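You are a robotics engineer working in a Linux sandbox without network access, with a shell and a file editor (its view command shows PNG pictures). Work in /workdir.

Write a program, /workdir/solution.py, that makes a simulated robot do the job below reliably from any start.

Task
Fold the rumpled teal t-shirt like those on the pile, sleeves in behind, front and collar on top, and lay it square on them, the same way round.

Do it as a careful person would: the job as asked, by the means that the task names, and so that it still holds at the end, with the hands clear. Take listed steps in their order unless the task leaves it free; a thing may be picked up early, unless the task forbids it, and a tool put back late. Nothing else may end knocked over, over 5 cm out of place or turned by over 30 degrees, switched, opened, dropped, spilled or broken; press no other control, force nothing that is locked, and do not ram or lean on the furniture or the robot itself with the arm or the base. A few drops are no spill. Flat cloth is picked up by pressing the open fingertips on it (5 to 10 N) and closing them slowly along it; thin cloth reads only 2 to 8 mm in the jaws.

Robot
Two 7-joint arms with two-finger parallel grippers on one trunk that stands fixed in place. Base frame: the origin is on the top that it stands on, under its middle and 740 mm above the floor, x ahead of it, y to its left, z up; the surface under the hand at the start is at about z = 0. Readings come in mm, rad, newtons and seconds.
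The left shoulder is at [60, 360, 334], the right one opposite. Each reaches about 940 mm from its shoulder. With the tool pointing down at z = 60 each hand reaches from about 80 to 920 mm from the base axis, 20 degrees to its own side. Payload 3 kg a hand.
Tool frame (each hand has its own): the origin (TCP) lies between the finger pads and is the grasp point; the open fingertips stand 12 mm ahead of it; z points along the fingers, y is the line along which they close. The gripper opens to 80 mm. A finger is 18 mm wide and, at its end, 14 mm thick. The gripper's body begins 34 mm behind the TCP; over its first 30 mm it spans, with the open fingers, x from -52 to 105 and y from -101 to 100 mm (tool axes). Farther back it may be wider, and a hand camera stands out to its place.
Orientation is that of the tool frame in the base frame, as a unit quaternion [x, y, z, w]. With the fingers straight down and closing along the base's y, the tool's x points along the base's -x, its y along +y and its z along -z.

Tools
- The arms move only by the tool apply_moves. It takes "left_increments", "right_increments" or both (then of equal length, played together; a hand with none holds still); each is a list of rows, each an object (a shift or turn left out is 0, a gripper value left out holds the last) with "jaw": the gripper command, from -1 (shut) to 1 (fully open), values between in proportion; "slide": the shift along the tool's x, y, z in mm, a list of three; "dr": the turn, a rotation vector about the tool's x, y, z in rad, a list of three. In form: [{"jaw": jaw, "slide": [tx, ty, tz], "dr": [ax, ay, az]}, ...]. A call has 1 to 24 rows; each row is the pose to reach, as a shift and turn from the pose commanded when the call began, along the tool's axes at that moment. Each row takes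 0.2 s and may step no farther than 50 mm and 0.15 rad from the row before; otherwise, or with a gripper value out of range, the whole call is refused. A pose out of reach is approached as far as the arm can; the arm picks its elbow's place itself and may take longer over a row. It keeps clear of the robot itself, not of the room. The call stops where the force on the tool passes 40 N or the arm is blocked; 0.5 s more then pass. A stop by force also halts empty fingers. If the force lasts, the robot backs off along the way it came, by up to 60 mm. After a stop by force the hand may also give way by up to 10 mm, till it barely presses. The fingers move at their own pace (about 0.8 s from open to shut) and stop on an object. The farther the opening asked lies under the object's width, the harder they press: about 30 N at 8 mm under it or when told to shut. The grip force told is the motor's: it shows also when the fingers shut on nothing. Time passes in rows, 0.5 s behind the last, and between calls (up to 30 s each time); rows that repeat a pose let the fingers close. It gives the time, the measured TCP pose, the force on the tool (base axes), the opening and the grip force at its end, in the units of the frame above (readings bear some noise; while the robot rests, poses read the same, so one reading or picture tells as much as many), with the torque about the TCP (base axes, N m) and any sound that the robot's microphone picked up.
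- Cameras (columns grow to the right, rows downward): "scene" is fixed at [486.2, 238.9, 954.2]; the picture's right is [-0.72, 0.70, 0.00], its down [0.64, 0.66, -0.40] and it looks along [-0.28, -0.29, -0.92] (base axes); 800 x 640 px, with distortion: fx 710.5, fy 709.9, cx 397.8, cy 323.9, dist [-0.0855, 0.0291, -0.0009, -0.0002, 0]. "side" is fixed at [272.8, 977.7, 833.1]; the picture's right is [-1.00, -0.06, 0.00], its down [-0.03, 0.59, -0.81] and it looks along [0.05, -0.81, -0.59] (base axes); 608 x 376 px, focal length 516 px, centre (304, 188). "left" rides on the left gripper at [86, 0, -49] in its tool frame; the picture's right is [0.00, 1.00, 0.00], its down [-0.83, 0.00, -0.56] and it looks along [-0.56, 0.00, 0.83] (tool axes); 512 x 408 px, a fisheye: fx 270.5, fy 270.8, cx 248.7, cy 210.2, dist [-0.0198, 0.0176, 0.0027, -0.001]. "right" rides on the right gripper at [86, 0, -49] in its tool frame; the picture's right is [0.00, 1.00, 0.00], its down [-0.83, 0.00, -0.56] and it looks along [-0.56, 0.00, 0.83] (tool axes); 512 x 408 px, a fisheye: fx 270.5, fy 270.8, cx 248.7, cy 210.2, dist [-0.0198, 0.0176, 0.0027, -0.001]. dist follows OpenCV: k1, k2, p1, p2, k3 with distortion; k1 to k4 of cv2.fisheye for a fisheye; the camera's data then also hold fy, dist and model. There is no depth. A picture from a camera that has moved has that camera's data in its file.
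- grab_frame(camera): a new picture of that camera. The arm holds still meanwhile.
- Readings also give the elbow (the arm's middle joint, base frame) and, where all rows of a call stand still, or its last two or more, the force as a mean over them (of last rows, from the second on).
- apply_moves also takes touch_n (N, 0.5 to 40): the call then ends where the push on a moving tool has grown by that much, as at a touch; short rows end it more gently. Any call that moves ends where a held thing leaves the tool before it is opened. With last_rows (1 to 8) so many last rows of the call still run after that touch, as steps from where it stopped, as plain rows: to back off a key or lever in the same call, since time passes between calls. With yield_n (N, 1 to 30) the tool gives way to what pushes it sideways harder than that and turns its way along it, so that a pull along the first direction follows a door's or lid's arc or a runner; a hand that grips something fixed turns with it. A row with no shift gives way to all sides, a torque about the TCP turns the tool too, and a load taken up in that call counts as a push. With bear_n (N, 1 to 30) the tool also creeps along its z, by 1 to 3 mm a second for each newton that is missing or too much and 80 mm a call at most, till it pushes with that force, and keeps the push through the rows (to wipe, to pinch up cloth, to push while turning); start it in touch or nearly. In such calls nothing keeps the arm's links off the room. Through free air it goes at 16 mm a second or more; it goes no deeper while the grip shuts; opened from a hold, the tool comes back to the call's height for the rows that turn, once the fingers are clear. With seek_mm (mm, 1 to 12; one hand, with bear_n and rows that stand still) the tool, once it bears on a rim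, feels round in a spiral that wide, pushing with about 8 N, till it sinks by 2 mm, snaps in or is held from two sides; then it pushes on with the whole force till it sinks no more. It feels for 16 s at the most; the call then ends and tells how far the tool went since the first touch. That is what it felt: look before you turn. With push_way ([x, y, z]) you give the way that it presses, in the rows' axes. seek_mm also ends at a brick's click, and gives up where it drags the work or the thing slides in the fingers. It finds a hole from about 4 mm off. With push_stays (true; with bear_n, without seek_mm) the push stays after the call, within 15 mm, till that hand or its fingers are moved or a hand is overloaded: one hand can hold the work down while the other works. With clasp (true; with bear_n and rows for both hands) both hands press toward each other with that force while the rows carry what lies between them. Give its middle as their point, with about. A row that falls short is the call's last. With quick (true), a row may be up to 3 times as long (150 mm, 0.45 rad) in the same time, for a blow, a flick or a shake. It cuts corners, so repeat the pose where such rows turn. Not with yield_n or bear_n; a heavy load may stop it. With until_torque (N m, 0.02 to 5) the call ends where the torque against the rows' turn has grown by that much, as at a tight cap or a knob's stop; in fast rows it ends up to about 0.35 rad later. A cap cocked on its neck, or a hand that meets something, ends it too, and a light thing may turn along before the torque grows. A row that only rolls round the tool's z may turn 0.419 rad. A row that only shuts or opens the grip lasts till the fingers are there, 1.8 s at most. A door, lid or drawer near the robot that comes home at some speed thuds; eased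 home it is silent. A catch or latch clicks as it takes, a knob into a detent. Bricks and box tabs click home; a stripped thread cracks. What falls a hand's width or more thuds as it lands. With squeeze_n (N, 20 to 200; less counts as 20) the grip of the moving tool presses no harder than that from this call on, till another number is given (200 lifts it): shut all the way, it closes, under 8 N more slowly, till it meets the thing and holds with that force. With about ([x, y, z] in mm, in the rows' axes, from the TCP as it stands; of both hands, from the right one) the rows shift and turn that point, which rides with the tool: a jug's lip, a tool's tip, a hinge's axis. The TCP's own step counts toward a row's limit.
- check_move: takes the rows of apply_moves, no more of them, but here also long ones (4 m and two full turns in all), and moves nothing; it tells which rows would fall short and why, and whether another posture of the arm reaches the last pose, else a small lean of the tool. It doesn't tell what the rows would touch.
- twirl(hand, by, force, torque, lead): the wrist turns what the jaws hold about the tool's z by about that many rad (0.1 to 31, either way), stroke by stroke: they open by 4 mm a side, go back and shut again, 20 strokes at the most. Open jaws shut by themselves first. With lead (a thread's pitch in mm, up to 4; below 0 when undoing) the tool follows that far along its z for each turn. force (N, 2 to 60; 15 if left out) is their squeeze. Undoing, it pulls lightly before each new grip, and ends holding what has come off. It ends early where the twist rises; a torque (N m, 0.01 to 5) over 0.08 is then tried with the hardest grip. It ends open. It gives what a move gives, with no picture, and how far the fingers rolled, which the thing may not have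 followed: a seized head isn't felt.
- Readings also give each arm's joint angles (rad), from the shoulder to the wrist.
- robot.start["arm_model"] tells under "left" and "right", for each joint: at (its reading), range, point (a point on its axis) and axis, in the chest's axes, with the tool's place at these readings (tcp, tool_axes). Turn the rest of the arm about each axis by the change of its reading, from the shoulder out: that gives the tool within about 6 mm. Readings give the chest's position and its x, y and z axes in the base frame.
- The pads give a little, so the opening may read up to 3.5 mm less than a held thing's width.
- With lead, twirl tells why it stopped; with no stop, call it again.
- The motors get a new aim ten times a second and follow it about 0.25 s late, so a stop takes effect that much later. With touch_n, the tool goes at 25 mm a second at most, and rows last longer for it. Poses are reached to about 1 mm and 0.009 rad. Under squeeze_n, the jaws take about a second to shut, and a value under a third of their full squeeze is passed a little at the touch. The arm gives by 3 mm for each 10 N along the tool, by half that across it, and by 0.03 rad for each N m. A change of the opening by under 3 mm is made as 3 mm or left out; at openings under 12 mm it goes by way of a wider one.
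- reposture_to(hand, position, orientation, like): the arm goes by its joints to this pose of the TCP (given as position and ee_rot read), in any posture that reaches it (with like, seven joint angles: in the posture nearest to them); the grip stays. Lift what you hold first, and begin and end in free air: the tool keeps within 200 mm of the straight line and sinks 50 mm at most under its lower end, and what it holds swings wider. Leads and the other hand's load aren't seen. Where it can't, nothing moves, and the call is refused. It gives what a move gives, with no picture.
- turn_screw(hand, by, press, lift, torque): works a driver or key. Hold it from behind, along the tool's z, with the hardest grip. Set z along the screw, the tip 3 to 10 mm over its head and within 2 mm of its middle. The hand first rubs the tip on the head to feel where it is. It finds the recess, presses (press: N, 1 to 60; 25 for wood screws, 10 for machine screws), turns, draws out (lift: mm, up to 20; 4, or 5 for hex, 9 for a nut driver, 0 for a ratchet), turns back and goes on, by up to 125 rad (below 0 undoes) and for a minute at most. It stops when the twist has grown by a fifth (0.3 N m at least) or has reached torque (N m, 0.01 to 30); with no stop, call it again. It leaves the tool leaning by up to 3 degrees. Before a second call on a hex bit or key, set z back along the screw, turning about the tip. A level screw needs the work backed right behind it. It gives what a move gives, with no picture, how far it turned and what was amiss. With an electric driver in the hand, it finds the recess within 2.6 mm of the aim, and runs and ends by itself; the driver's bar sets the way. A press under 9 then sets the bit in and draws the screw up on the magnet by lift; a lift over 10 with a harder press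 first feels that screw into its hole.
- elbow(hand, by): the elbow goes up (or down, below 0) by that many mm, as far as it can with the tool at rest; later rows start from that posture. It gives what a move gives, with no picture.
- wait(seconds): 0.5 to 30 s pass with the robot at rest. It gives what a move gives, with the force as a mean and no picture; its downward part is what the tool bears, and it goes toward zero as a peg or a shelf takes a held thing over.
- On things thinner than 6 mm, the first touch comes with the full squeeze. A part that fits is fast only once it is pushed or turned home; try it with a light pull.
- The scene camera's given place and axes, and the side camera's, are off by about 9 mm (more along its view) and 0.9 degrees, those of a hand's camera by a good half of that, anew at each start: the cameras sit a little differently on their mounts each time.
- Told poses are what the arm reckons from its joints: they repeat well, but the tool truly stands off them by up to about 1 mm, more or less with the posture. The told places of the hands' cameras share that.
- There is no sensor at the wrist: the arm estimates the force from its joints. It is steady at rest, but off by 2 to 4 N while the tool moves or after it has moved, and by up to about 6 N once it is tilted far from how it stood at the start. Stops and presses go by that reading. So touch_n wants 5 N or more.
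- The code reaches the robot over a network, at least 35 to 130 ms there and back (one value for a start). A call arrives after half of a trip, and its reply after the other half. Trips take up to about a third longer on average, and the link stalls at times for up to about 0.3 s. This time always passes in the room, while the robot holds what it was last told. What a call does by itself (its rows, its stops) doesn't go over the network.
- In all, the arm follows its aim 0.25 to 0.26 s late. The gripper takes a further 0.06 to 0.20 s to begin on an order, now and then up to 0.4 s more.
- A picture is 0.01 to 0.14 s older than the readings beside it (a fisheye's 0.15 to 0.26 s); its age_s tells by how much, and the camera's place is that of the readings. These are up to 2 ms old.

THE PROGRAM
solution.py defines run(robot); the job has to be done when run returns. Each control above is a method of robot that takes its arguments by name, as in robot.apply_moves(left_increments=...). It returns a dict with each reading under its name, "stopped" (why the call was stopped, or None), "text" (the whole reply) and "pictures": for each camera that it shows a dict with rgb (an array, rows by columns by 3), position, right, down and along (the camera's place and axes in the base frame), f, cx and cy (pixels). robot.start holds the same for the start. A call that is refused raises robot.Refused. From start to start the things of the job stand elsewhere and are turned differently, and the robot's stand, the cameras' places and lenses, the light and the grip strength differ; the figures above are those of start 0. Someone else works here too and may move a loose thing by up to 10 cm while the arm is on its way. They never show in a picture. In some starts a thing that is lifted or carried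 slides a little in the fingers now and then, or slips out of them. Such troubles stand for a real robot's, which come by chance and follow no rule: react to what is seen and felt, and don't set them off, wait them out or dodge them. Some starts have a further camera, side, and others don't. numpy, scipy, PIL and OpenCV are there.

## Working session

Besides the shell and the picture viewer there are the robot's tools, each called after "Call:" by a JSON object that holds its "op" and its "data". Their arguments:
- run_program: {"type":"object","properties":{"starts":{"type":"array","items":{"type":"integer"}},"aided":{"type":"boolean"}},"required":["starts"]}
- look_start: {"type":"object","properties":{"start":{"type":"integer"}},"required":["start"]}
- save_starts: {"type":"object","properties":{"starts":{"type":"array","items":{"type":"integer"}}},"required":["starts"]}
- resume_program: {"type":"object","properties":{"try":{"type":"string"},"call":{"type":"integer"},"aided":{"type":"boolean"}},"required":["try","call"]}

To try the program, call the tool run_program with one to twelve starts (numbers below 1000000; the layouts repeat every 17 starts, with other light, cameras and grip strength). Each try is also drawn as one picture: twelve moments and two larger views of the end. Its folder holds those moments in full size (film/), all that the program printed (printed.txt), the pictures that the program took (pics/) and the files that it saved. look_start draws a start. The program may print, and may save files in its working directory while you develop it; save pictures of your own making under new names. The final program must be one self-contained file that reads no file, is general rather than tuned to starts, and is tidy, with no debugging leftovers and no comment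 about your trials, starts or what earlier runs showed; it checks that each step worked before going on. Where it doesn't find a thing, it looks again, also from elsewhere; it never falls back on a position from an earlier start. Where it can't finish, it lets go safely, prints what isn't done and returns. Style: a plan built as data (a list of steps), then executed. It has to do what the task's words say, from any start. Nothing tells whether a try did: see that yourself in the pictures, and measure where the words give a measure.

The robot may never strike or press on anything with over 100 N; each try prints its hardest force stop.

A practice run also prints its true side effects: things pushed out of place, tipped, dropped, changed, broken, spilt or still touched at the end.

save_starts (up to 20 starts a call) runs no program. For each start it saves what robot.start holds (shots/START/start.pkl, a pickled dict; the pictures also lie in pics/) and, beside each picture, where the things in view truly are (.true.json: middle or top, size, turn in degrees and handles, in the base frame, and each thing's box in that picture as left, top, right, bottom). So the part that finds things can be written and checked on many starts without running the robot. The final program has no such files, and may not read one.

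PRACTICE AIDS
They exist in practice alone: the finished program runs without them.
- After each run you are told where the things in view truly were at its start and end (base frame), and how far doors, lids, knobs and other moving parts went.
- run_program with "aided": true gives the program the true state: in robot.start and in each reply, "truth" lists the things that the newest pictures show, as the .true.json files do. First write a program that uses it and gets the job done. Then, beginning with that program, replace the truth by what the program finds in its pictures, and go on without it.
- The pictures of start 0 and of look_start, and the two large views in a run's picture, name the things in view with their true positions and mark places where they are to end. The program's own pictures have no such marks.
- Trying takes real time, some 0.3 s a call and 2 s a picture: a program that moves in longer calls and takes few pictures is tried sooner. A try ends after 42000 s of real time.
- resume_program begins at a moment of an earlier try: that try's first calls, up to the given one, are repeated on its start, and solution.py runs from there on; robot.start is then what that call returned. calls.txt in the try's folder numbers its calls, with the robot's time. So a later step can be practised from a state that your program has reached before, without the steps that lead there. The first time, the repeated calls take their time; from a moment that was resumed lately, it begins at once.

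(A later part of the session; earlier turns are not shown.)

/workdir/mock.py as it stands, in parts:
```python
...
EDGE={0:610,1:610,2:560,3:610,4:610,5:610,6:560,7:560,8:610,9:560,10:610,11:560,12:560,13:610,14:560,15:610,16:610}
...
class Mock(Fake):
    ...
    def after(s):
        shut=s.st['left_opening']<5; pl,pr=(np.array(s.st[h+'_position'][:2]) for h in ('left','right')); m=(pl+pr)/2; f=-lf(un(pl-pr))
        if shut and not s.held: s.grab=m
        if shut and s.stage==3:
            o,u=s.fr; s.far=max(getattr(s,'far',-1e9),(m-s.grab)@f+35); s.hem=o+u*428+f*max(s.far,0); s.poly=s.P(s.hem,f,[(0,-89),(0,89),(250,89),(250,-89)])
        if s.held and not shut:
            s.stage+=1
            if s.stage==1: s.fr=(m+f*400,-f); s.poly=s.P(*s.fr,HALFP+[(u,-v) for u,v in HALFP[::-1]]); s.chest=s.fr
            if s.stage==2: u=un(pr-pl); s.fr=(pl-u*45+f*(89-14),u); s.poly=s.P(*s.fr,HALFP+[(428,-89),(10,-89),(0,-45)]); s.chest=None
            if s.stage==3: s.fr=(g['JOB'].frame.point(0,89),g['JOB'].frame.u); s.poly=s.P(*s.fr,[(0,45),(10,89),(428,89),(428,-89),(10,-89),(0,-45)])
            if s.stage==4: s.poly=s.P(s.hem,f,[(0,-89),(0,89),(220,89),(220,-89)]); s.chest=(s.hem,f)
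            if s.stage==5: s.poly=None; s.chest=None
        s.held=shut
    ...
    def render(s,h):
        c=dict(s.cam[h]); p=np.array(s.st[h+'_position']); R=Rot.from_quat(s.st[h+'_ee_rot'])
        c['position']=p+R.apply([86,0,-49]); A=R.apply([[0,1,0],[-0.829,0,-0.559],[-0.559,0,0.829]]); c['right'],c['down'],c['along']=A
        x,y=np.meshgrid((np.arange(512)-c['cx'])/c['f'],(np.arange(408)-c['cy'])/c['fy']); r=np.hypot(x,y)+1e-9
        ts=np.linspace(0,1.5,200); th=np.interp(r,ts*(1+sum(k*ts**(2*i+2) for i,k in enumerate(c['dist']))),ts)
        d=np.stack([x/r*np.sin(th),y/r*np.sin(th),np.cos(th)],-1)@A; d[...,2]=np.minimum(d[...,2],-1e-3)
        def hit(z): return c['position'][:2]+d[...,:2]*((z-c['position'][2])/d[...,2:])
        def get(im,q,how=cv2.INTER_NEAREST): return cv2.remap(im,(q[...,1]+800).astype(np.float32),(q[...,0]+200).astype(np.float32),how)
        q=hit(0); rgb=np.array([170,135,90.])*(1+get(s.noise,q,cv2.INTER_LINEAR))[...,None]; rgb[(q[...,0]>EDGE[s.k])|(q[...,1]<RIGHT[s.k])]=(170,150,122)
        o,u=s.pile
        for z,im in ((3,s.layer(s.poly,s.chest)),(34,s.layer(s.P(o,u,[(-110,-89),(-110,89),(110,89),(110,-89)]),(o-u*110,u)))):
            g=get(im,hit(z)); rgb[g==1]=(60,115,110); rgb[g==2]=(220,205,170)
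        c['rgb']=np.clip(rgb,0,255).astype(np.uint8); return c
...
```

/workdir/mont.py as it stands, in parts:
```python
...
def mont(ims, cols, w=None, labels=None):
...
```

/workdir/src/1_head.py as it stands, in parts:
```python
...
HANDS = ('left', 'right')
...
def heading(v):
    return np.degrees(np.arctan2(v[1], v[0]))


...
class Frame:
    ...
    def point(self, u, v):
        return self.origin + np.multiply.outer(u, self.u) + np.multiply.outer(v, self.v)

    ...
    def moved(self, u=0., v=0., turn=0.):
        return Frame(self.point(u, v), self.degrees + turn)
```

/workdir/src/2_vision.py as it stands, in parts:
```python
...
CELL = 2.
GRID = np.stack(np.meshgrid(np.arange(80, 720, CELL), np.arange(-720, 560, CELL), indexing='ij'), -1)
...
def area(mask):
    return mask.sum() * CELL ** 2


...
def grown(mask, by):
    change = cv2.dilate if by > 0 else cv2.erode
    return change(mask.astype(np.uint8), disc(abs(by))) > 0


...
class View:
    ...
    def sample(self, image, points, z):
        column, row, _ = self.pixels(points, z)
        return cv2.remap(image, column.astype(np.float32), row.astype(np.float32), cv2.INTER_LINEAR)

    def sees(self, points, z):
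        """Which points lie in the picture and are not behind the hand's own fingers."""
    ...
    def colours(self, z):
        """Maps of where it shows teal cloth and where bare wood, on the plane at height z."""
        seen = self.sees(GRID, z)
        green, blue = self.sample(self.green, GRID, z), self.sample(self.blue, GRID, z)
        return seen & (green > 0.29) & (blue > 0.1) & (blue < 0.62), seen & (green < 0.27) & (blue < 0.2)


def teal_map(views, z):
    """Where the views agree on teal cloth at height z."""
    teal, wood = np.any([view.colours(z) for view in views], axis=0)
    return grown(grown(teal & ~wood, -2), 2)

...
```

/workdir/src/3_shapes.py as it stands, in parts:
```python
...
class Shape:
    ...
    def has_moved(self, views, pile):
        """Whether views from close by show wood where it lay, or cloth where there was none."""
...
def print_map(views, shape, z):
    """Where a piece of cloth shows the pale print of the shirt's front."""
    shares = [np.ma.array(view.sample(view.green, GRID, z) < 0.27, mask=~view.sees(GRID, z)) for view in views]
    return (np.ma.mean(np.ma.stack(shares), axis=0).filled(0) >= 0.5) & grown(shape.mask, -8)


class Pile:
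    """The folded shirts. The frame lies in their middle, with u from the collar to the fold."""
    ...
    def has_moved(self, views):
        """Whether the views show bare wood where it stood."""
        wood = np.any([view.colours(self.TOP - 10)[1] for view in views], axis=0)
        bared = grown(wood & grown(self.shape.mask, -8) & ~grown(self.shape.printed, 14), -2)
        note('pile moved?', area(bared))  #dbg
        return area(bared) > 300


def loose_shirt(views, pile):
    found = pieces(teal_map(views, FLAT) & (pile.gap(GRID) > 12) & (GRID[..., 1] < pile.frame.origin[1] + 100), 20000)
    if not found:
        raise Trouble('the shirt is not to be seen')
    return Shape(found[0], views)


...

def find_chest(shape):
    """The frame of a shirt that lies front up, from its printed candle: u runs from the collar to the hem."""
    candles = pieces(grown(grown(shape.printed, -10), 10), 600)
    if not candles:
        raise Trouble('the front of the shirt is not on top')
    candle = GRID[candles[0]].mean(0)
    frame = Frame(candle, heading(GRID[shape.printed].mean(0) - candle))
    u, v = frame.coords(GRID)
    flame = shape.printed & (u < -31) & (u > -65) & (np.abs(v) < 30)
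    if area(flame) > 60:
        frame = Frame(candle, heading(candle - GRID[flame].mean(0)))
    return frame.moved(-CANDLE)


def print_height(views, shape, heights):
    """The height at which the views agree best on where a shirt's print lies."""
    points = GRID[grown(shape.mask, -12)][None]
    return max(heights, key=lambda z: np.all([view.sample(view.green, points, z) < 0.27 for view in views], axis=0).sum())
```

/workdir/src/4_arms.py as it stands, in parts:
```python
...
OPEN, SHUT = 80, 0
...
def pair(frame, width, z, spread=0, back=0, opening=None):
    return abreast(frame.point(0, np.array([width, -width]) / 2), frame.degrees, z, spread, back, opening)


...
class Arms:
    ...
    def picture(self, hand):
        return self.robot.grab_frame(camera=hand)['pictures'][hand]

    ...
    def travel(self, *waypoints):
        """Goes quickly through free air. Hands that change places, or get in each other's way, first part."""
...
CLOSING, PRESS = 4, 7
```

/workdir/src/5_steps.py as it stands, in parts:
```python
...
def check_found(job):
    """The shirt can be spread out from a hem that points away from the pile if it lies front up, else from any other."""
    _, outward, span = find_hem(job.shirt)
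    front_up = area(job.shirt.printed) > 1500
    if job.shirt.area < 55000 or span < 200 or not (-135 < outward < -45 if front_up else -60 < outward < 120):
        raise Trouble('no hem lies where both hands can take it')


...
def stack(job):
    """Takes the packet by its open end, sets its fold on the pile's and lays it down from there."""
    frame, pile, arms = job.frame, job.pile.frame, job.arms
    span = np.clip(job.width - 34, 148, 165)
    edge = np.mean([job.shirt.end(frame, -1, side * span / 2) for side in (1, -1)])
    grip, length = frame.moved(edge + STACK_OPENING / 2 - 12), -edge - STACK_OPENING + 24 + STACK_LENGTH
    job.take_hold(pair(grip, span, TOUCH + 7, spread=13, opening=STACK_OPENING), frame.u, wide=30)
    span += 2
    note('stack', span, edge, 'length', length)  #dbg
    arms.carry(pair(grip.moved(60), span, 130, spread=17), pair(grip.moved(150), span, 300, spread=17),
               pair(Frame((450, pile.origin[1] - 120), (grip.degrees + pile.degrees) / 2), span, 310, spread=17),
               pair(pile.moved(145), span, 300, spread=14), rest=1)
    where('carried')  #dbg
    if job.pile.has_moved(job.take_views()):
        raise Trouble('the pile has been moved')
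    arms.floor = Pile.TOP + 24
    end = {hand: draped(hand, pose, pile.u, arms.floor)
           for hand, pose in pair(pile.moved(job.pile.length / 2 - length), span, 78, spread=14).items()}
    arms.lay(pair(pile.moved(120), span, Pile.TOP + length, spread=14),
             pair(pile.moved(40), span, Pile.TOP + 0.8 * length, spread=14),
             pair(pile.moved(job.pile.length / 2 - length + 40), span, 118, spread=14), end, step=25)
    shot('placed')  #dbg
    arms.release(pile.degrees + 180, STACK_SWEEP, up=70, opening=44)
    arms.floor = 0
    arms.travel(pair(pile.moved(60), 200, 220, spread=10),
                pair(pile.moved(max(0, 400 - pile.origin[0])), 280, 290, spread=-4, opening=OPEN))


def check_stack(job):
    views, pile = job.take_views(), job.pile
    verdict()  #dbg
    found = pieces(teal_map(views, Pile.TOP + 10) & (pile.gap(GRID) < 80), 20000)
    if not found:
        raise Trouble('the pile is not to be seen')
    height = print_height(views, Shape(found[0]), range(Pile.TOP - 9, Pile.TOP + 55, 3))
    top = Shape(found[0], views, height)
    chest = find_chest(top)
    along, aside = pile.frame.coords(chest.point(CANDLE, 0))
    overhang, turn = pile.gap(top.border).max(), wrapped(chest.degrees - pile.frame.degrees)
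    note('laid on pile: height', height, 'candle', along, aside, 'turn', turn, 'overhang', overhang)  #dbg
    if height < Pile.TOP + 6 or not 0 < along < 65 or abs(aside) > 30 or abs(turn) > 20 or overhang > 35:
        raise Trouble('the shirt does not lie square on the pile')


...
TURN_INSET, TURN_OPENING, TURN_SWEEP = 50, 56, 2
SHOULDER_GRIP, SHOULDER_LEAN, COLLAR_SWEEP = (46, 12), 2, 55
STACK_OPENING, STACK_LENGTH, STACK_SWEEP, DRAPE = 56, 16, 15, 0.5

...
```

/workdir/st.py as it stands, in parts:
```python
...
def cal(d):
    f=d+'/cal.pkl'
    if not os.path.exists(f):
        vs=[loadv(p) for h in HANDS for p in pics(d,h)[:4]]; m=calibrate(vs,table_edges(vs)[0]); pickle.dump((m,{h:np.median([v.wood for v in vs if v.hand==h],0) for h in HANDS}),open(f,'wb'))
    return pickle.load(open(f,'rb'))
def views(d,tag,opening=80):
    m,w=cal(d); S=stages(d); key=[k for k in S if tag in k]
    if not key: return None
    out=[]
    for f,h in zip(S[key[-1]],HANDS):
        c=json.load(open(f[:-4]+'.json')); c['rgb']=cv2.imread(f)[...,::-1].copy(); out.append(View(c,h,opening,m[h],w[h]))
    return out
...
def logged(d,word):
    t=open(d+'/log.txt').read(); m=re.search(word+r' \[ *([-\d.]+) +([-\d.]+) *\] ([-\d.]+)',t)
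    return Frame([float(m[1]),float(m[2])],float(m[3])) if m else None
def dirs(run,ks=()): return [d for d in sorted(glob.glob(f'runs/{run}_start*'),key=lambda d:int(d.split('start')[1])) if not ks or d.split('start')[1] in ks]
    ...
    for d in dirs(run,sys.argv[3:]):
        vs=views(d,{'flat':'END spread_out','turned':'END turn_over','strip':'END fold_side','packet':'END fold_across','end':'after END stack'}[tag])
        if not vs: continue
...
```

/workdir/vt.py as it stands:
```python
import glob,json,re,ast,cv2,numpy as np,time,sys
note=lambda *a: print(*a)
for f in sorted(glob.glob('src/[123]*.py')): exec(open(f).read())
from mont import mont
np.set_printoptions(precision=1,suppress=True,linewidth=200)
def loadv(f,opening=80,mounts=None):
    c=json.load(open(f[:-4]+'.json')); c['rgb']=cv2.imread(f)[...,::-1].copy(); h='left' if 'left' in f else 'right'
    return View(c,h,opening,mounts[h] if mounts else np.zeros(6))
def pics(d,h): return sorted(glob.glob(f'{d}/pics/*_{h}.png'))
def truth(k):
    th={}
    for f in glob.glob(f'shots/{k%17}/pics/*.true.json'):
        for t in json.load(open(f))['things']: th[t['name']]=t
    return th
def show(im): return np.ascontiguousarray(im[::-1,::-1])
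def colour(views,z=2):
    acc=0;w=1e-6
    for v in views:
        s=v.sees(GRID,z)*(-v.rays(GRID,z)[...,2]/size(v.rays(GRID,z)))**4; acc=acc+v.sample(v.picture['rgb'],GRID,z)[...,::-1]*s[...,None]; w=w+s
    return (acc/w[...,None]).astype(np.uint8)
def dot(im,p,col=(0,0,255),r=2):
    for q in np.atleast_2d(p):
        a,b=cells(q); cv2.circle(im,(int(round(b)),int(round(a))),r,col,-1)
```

```bash
cd /workdir && sed -i 's/STACK_OPENING, STACK_LENGTH, STACK_SWEEP, DRAPE = 56, 16, 15, 0.5/STACK_OPENING, STACK_LENGTH, STACK_SWEEP, DRAPE = 56, 0, 15, 0.5/' src/5_steps.py && cat > t_chk.py <<'E'
"""confusion table of the checks on recorded views: t_chk.py RUN..."""
from st import *
import st,vt
G=vars(vt); NOTES=[]
G['note']=lambda *a: NOTES.append(a); G['verdict']=lambda:None
for f in sorted(glob.glob('src/[45]*.py')): exec(open(f).read(),G)
class J: pass
for run in sys.argv[1:]:
  for d in dirs(run):
    m,w=cal(d); vs=[loadv(p,80,m) for h in HANDS for p in pics(d,h)[:4]]; j=J(); j.pile=Pile(vs); row=[]
    for tag in ['start','END spread_out','END turn_over','END fold_side','END fold_across']:
        v=vs if tag=='start' else views(d,tag)
        if not v: break
        j.shirt=loose_shirt(v,j.pile); ok=''
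        for i,s in enumerate(G['PLAN'][:-1]):
            NOTES.clear()
            try: s.check(j); ok+=str(i)
            except Trouble as t:
                if i==len(row): ok+=f'!({t} {NOTES})'
        row.append(ok)
    v=views(d,'after END stack'); out=''
    if v:
        j.take_views=lambda:v; NOTES.clear()
        try: G['check_stack'](j); out='ok'
        except Trouble as t: out=str(t)
        out+=' '+str([np.round(x,1) if not isinstance(x,str) else x for x in (NOTES[-1] if NOTES else [])])
    v=views(d,'carried',3)
    if v: NOTES.clear(); j.pile.has_moved(v); out+=' moved '+str(NOTES[-1][1])
    print(d[5:],row,out.replace('np.float64','').replace('np.int64',''))
E
python t_chk.py 008 009
```

```text
008_start34 ['0', '1', '2', '23', '4'] the shirt does not lie square on the pile ['laid on pile: height', (72), 'candle', (-0.1), (7.8), 'turn', (-4.2), 'overhang', (29.3)] moved 0.0
008_start35 ['0', '1', '2'] 
008_start36 ['0', '01', '2', '23'] 
008_start37 ['0', '01', '02', '023', '4'] the shirt does not lie square on the pile ['laid on pile: height', (96), 'candle', (9.4), (-64.1), 'turn', (105.2), 'overhang', (36.2)] moved 0.0
008_start40 ['0', '01', '2', '23'] 
008_start41 ['0', '01', '2'] 
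008_start43 ['0', '01', '02', '023'] 
008_start45 ['0', '1', '2', '023'] 
008_start46 ['0', '1', '2'] 
008_start47 ['0', '1', '2', '023', '4'] the shirt does not lie square on the pile ['laid on pile: height', (69), 'candle', (7.9), (15.0), 'turn', (-78.5), 'overhang', (30.1)] moved 0.0
008_start48 ['0', '01', '2', '023'] 
008_start50 ['0', '1', '2', '023', '4'] the shirt does not lie square on the pile ['laid on pile: height', (69), 'candle', (-9.1), (10.3), 'turn', (-36.7), 'overhang', (44.7)] moved 0.0
009_start51 ['0', '1', '2'] 
009_start52 ['0', '1', '2', '23', '4'] the shirt does not lie square on the pile ['laid on pile: height', (69), 'candle', (40.1), (7.8), 'turn', (-145.0), 'overhang', (20.2)] moved 0.0
009_start53 ['0', '01', '2', '023', '4'] the shirt does not lie square on the pile ['laid on pile: height', (96), 'candle', (30.5), (-73.4), 'turn', (104.5), 'overhang', (19.7)] moved 0.0
009_start54 ['0', '01', '2', '23', '4'] ok ['laid on pile: height', (63), 'candle', (32.7), (11.9), 'turn', (4.9), 'overhang', (18.7)] moved 0.0
009_start57 ['0'] 
009_start58 ['0', '01', '2', '023', '4'] the shirt does not lie square on the pile ['laid on pile: height', (69), 'candle', (33.4), (10.4), 'turn', (-83.4), 'overhang', (21.3)] moved 0.0
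009_start60 ['0'] 
009_start62 ['0', '01', '2'] 
009_start63 ['0'] 
009_start64 ['0', '1', '2', '23', '4'] the shirt does not lie square on the pile ['laid on pile: height', (96), 'candle', (51.3), (-69.4), 'turn', (153.3), 'overhang', (16.8)] moved 0.0
009_start65 ['0', '1', '2', '23', '4'] the shirt does not lie square on the pile ['laid on pile: height', (96), 'candle', (-100.9), (38.4), 'turn', (-11.0), 'overhang', (44.0)] moved 0.0
009_start67 ['0', '01', '2', '023', '4'] the shirt does not lie square on the pile ['laid on pile: height', (72), 'candle', (49.7), (13.2), 'turn', (-142.5), 'overhang', (21.0)] moved 0.0
```

```bash
cd /workdir && cat > tmp/h.py <<'E'
import sys; sys.path.insert(0,'.')
from st import *
ims=[];lab=[]
for k in ['52','58','64','65','67']:
    d='runs/009_start'+k; F=logged(d,'pile'); vs=views(d,'after END stack')
    G=F.point(*np.meshgrid(np.arange(150,-150,-1.),np.arange(140,-140,-1.),indexing='ij'))
    for v in vs:
        im=np.clip(v.sample(v.picture['rgb'],G,69)[...,::-1]*1.3,0,255).astype(np.uint8); im[~v.sees(G,69)]//=3; ims.append(im); lab.append(k+v.hand)
    g=[v.sample(v.green,G,69)<0.27 for v in vs]; ims.append(np.stack([g[0],g[1],g[1]],-1).astype(np.uint8)*255); lab.append('')
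cv2.imwrite('tmp/a.png',mont(ims,6,None,lab))
E
python tmp/h.py
```

```text
(no output)
```

View /workdir/tmp/a.png

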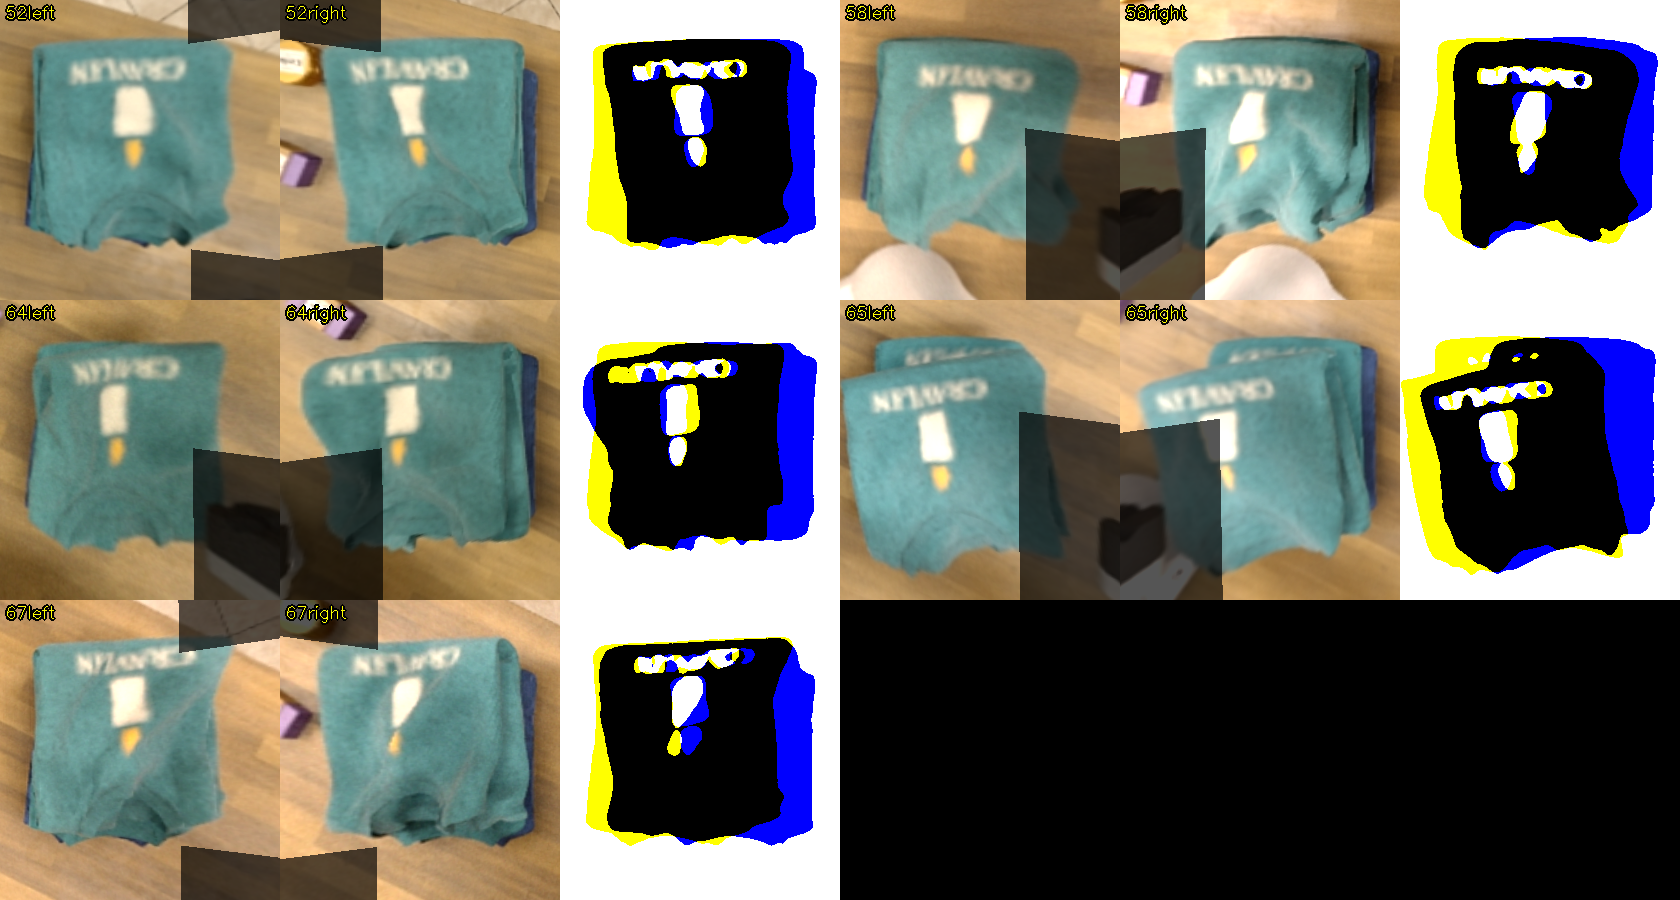

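```bash
cd /workdir && python - <<'E'
p='src/2_vision.py'; s=open(p).read()
s=s.replace('''seen & (green < 0.27) & (blue < 0.2)
''','''seen & (green < 0.27) & (blue < 0.2)

    def specks(self, z):
        """Map of the small pale patches that it shows on the plane at height z, such as a shirt's print."""
        labels, _ = ndimage.label(self.sees(GRID, z) & (self.sample(self.green, GRID, z) < 0.27))
        return (np.bincount(labels.ravel()) * CELL ** 2 < 6000)[labels] & (labels > 0)
''')
open(p,'w').write(s)
p='src/3_shapes.py'; s=open(p).read()
s=s.replace("np.ma.array(view.sample(view.green, GRID, z) < 0.27, mask=~view.sees(GRID, z))","np.ma.array(view.specks(z), mask=~view.sees(GRID, z))")
s=s.replace('''    points = GRID[grown(shape.mask, -12)][None]
    return max(heights, key=lambda z: np.all([view.sample(view.green, points, z) < 0.27 for view in views], axis=0).sum())
''','''    return max(heights, key=lambda z: area(np.all([shape.mask] + [view.specks(z) for view in views], axis=0)))
''')
s=s.replace('def find_chest(shape):','def find_chest(shape, about=None):').replace("heading(GRID[shape.printed].mean(0) - candle))","heading(shape.centre - candle) if about is None else about)")
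open(p,'w').write(s)
p='src/5_steps.py'; s=open(p).read()
s=s.replace("chest = find_chest(top)","chest = find_chest(top, pile.frame.degrees)").replace("range(Pile.TOP - 9, Pile.TOP + 55, 3)","range(Pile.TOP - 6, Pile.TOP + 50, 6)").replace("abs(turn) > 20 or","abs(turn) > 25 or")
s=s.replace("or span < 200 or not","or not 200 < span < 295 or not")
s=s.replace('''    arms.travel(pair(pile.moved(60), 200, 220, spread=10),
                pair(pile.moved(max(0, 400 - pile.origin[0])), 280, 290, spread=-4, opening=OPEN))''','''    arms.travel(pair(pile.moved(60), 200, 220, spread=10),
                pair(pile.moved(max(10, 385 - pile.origin[0])), 240, 320, opening=OPEN))''')
open(p,'w').write(s)
s=open('mock.py').read()
s=s.replace("s.fr=(pl-u*45+f*(89-14),u)","s.fr=(pl-u*45+f*(89-24),u)")
s=s.replace("if s.stage==3: s.fr=(g['JOB'].frame.point(0,89),g['JOB'].frame.u);","if s.stage==3: F=g['JOB'].frame; F=F.moved(410,89+np.clip(min(EDGE[s.k]-208,365)-F.point(410,0)[0],15,70),-np.clip(F.degrees+87,0,10)).moved(-410); s.fr=(F.origin,F.u);")
s=s.replace("if s.stage==5: s.poly=None; s.chest=None","if s.stage==5: s.poly=None; s.chest=None; s.ptop=66").replace("(34,s.layer","(getattr(s,'ptop',34),s.layer")
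open('mock.py','w').write(s)
E
cat > exp/v3.py <<'E'
def VARIANTS(k):
    i = [2, 3, 4, 5, 6, 7, 9, 10, 12, 13, 14, 15, 0, 1, 8, 11, 16].index(k)
    return dict(TURN_OPENING=(50, 62)[i % 2], CLOSING=(4, 7)[i // 6 % 2], TURN_SWEEP=(2, 12)[i // 2 % 2],
                SHOULDER_GRIP=((46, 12), (54, 16), (40, 16))[i % 3], SHOULDER_LEAN=(2, 6)[i // 3 % 2],
                STACK_OPENING=(54, 62)[i // 2 % 2], STACK_SWEEP=(15, 5)[i // 4 % 2])
E
python t_chk.py 008 009 | cut -c1-200; ./build.sh v3; ./mk_check.sh 2 3 4 5 6 7 9 10 12 13 14 15
```

```text
008_start34 ['0', '1', '2', '23', '4'] the shirt does not lie square on the pile ['laid on pile: height', (72), 'candle', (-0.1), (7.8), 'turn', (5.6), 'overhang', (29.3)] moved 0.0
008_start35 ['0', '1', '2'] 
008_start36 ['0', '01', '2', '23'] 
008_start37 ['0', '01', '2', '23', '4'] the shirt does not lie square on the pile ['laid on pile: height', (72), 'candle', (11.7), (16.7), 'turn', (9.1), 'overhang', (36.2)] moved 0.0
008_start40 ['0', '01', '2', '23'] 
008_start41 ['0', '01', '2'] 
008_start43 ['0', '01', '2', '23'] 
008_start45 ['0', '1', '2', '23'] 
008_start46 ['0', '1', '2'] 
008_start47 ['0', '1', '2', '23', '4'] ok ['laid on pile: height', (66), 'candle', (6.9), (16.2), 'turn', (15.5), 'overhang', (30.1)] moved 0.0
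008_start48 ['0', '01', '2', '23'] 
008_start50 ['0', '1', '2', '23', '4'] the shirt does not lie square on the pile ['laid on pile: height', (66), 'candle', (-12.4), (10.2), 'turn', (15.9), 'overhang', (44.7)] moved 0.0
009_start51 ['0', '1', '2'] 
009_start52 ['0', '1', '2', '23', '4'] ok ['laid on pile: height', (66), 'candle', (41.0), (7.0), 'turn', (3.0), 'overhang', (20.2)] moved 0.0
009_start53 ['0', '01', '2', '23', '4'] the front of the shirt is not on top [] moved 0.0
009_start54 ['0', '01', '2', '23', '4'] ok ['laid on pile: height', (66), 'candle', (34.0), (10.0), 'turn', (7.3), 'overhang', (18.7)] moved 0.0
009_start57 ['0'] 
009_start58 ['0', '01', '2', '23', '4'] ok ['laid on pile: height', (66), 'candle', (25.1), (10.7), 'turn', (-4.1), 'overhang', (21.3)] moved 0.0
009_start60 ['0'] 
009_start62 ['0', '01', '2'] 
009_start63 ['0'] 
009_start64 ['0', '1', '2', '23', '4'] ok ['laid on pile: height', (66), 'candle', (40.0), (21.6), 'turn', (-2.5), 'overhang', (16.8)] moved 0.0
009_start65 ['0', '1', '2', '23', '4'] the shirt does not lie square on the pile ['laid on pile: height', (66), 'candle', (12.7), (42.1), 'turn', (6.6), 'overhang', (44.0)] moved 0.0
009_start67 ['0', '01', '2', '23', '4'] ok ['laid on pile: height', (72), 'candle', (49.7), (13.2), 'turn', (-4.2), 'overhang', (21.0)] moved 0.0
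The shirt lies folded on the pile. [] arms []
2 t 98 stage 5 [] arms [('27', -7.0), ('28', -15.0), ('29', -15.0), ('30', -6.0), ('38', -10.0)]
The shirt lies folded on the pile. [] arms []
3 t 95 stage 5 [] arms [('27', -27.0), ('28', -51.0), ('29', -53.0), ('30', -36.0), ('35', -3.0), ('36', -2.0), ('37', -3.0)]
The shirt lies folded on the pile. [] arms []
4 t 96 stage 5 [] arms [('27', -17.0), ('28', -34.0), ('29', -33.0), ('30', -19.0)]
The shirt lies folded on the pile. [] arms []
5 t 95 stage 5 [] arms [('27', -17.0), ('28', -34.0), ('29', -34.0), ('30', -23.0)]
The shirt lies folded on the pile. [] arms []
6 t 95 stage 5 [] arms [('27', -16.0), ('28', -29.0), ('29', -29.0), ('30', -20.0)]
The shirt lies folded on the pile. [] arms []
7 t 95 stage 5 [] arms [('27', -25.0), ('28', -44.0), ('29', -47.0), ('30', -35.0), ('35', -8.0), ('36', -7.0), ('37', -7.0), ('38', -1.0)]
The shirt lies folded on the pile. [] arms []
9 t 99 stage 5 [] arms [('27', -25.0), ('28', -40.0), ('29', -41.0), ('30', -25.0)]
The shirt lies folded on the pile. [] arms []
10 t 100 stage 5 [] arms [('27', -13.0), ('28', -25.0), ('29', -25.0), ('30', -8.0), ('38', -5.0)]
The shirt lies folded on the pile. [] arms []
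12 t 98 stage 5 [] arms [('27', -22.0), ('28', -39.0), ('29', -38.0), ('30', -21.0)]
The shirt lies folded on the pile. [] arms []
13 t 99 stage 5 [] arms [('27', -12.0), ('28', -24.0), ('29', -24.0), ('30', -9.0), ('38', -3.0)]
The shirt lies folded on the pile. [] arms []
14 t 97 stage 5 [] arms [('27', -24.0), ('28', -40.0), ('29', -44.0), ('30', -29.0), ('35', -5.0), ('36', -4.0), ('37', -4.0)]
The shirt lies folded on the pile. [] arms []
15 t 99 stage 5 [] arms [('27', -12.0), ('28', -24.0), ('29', -23.0), ('30', -8.0), ('38', -3.0)]
```

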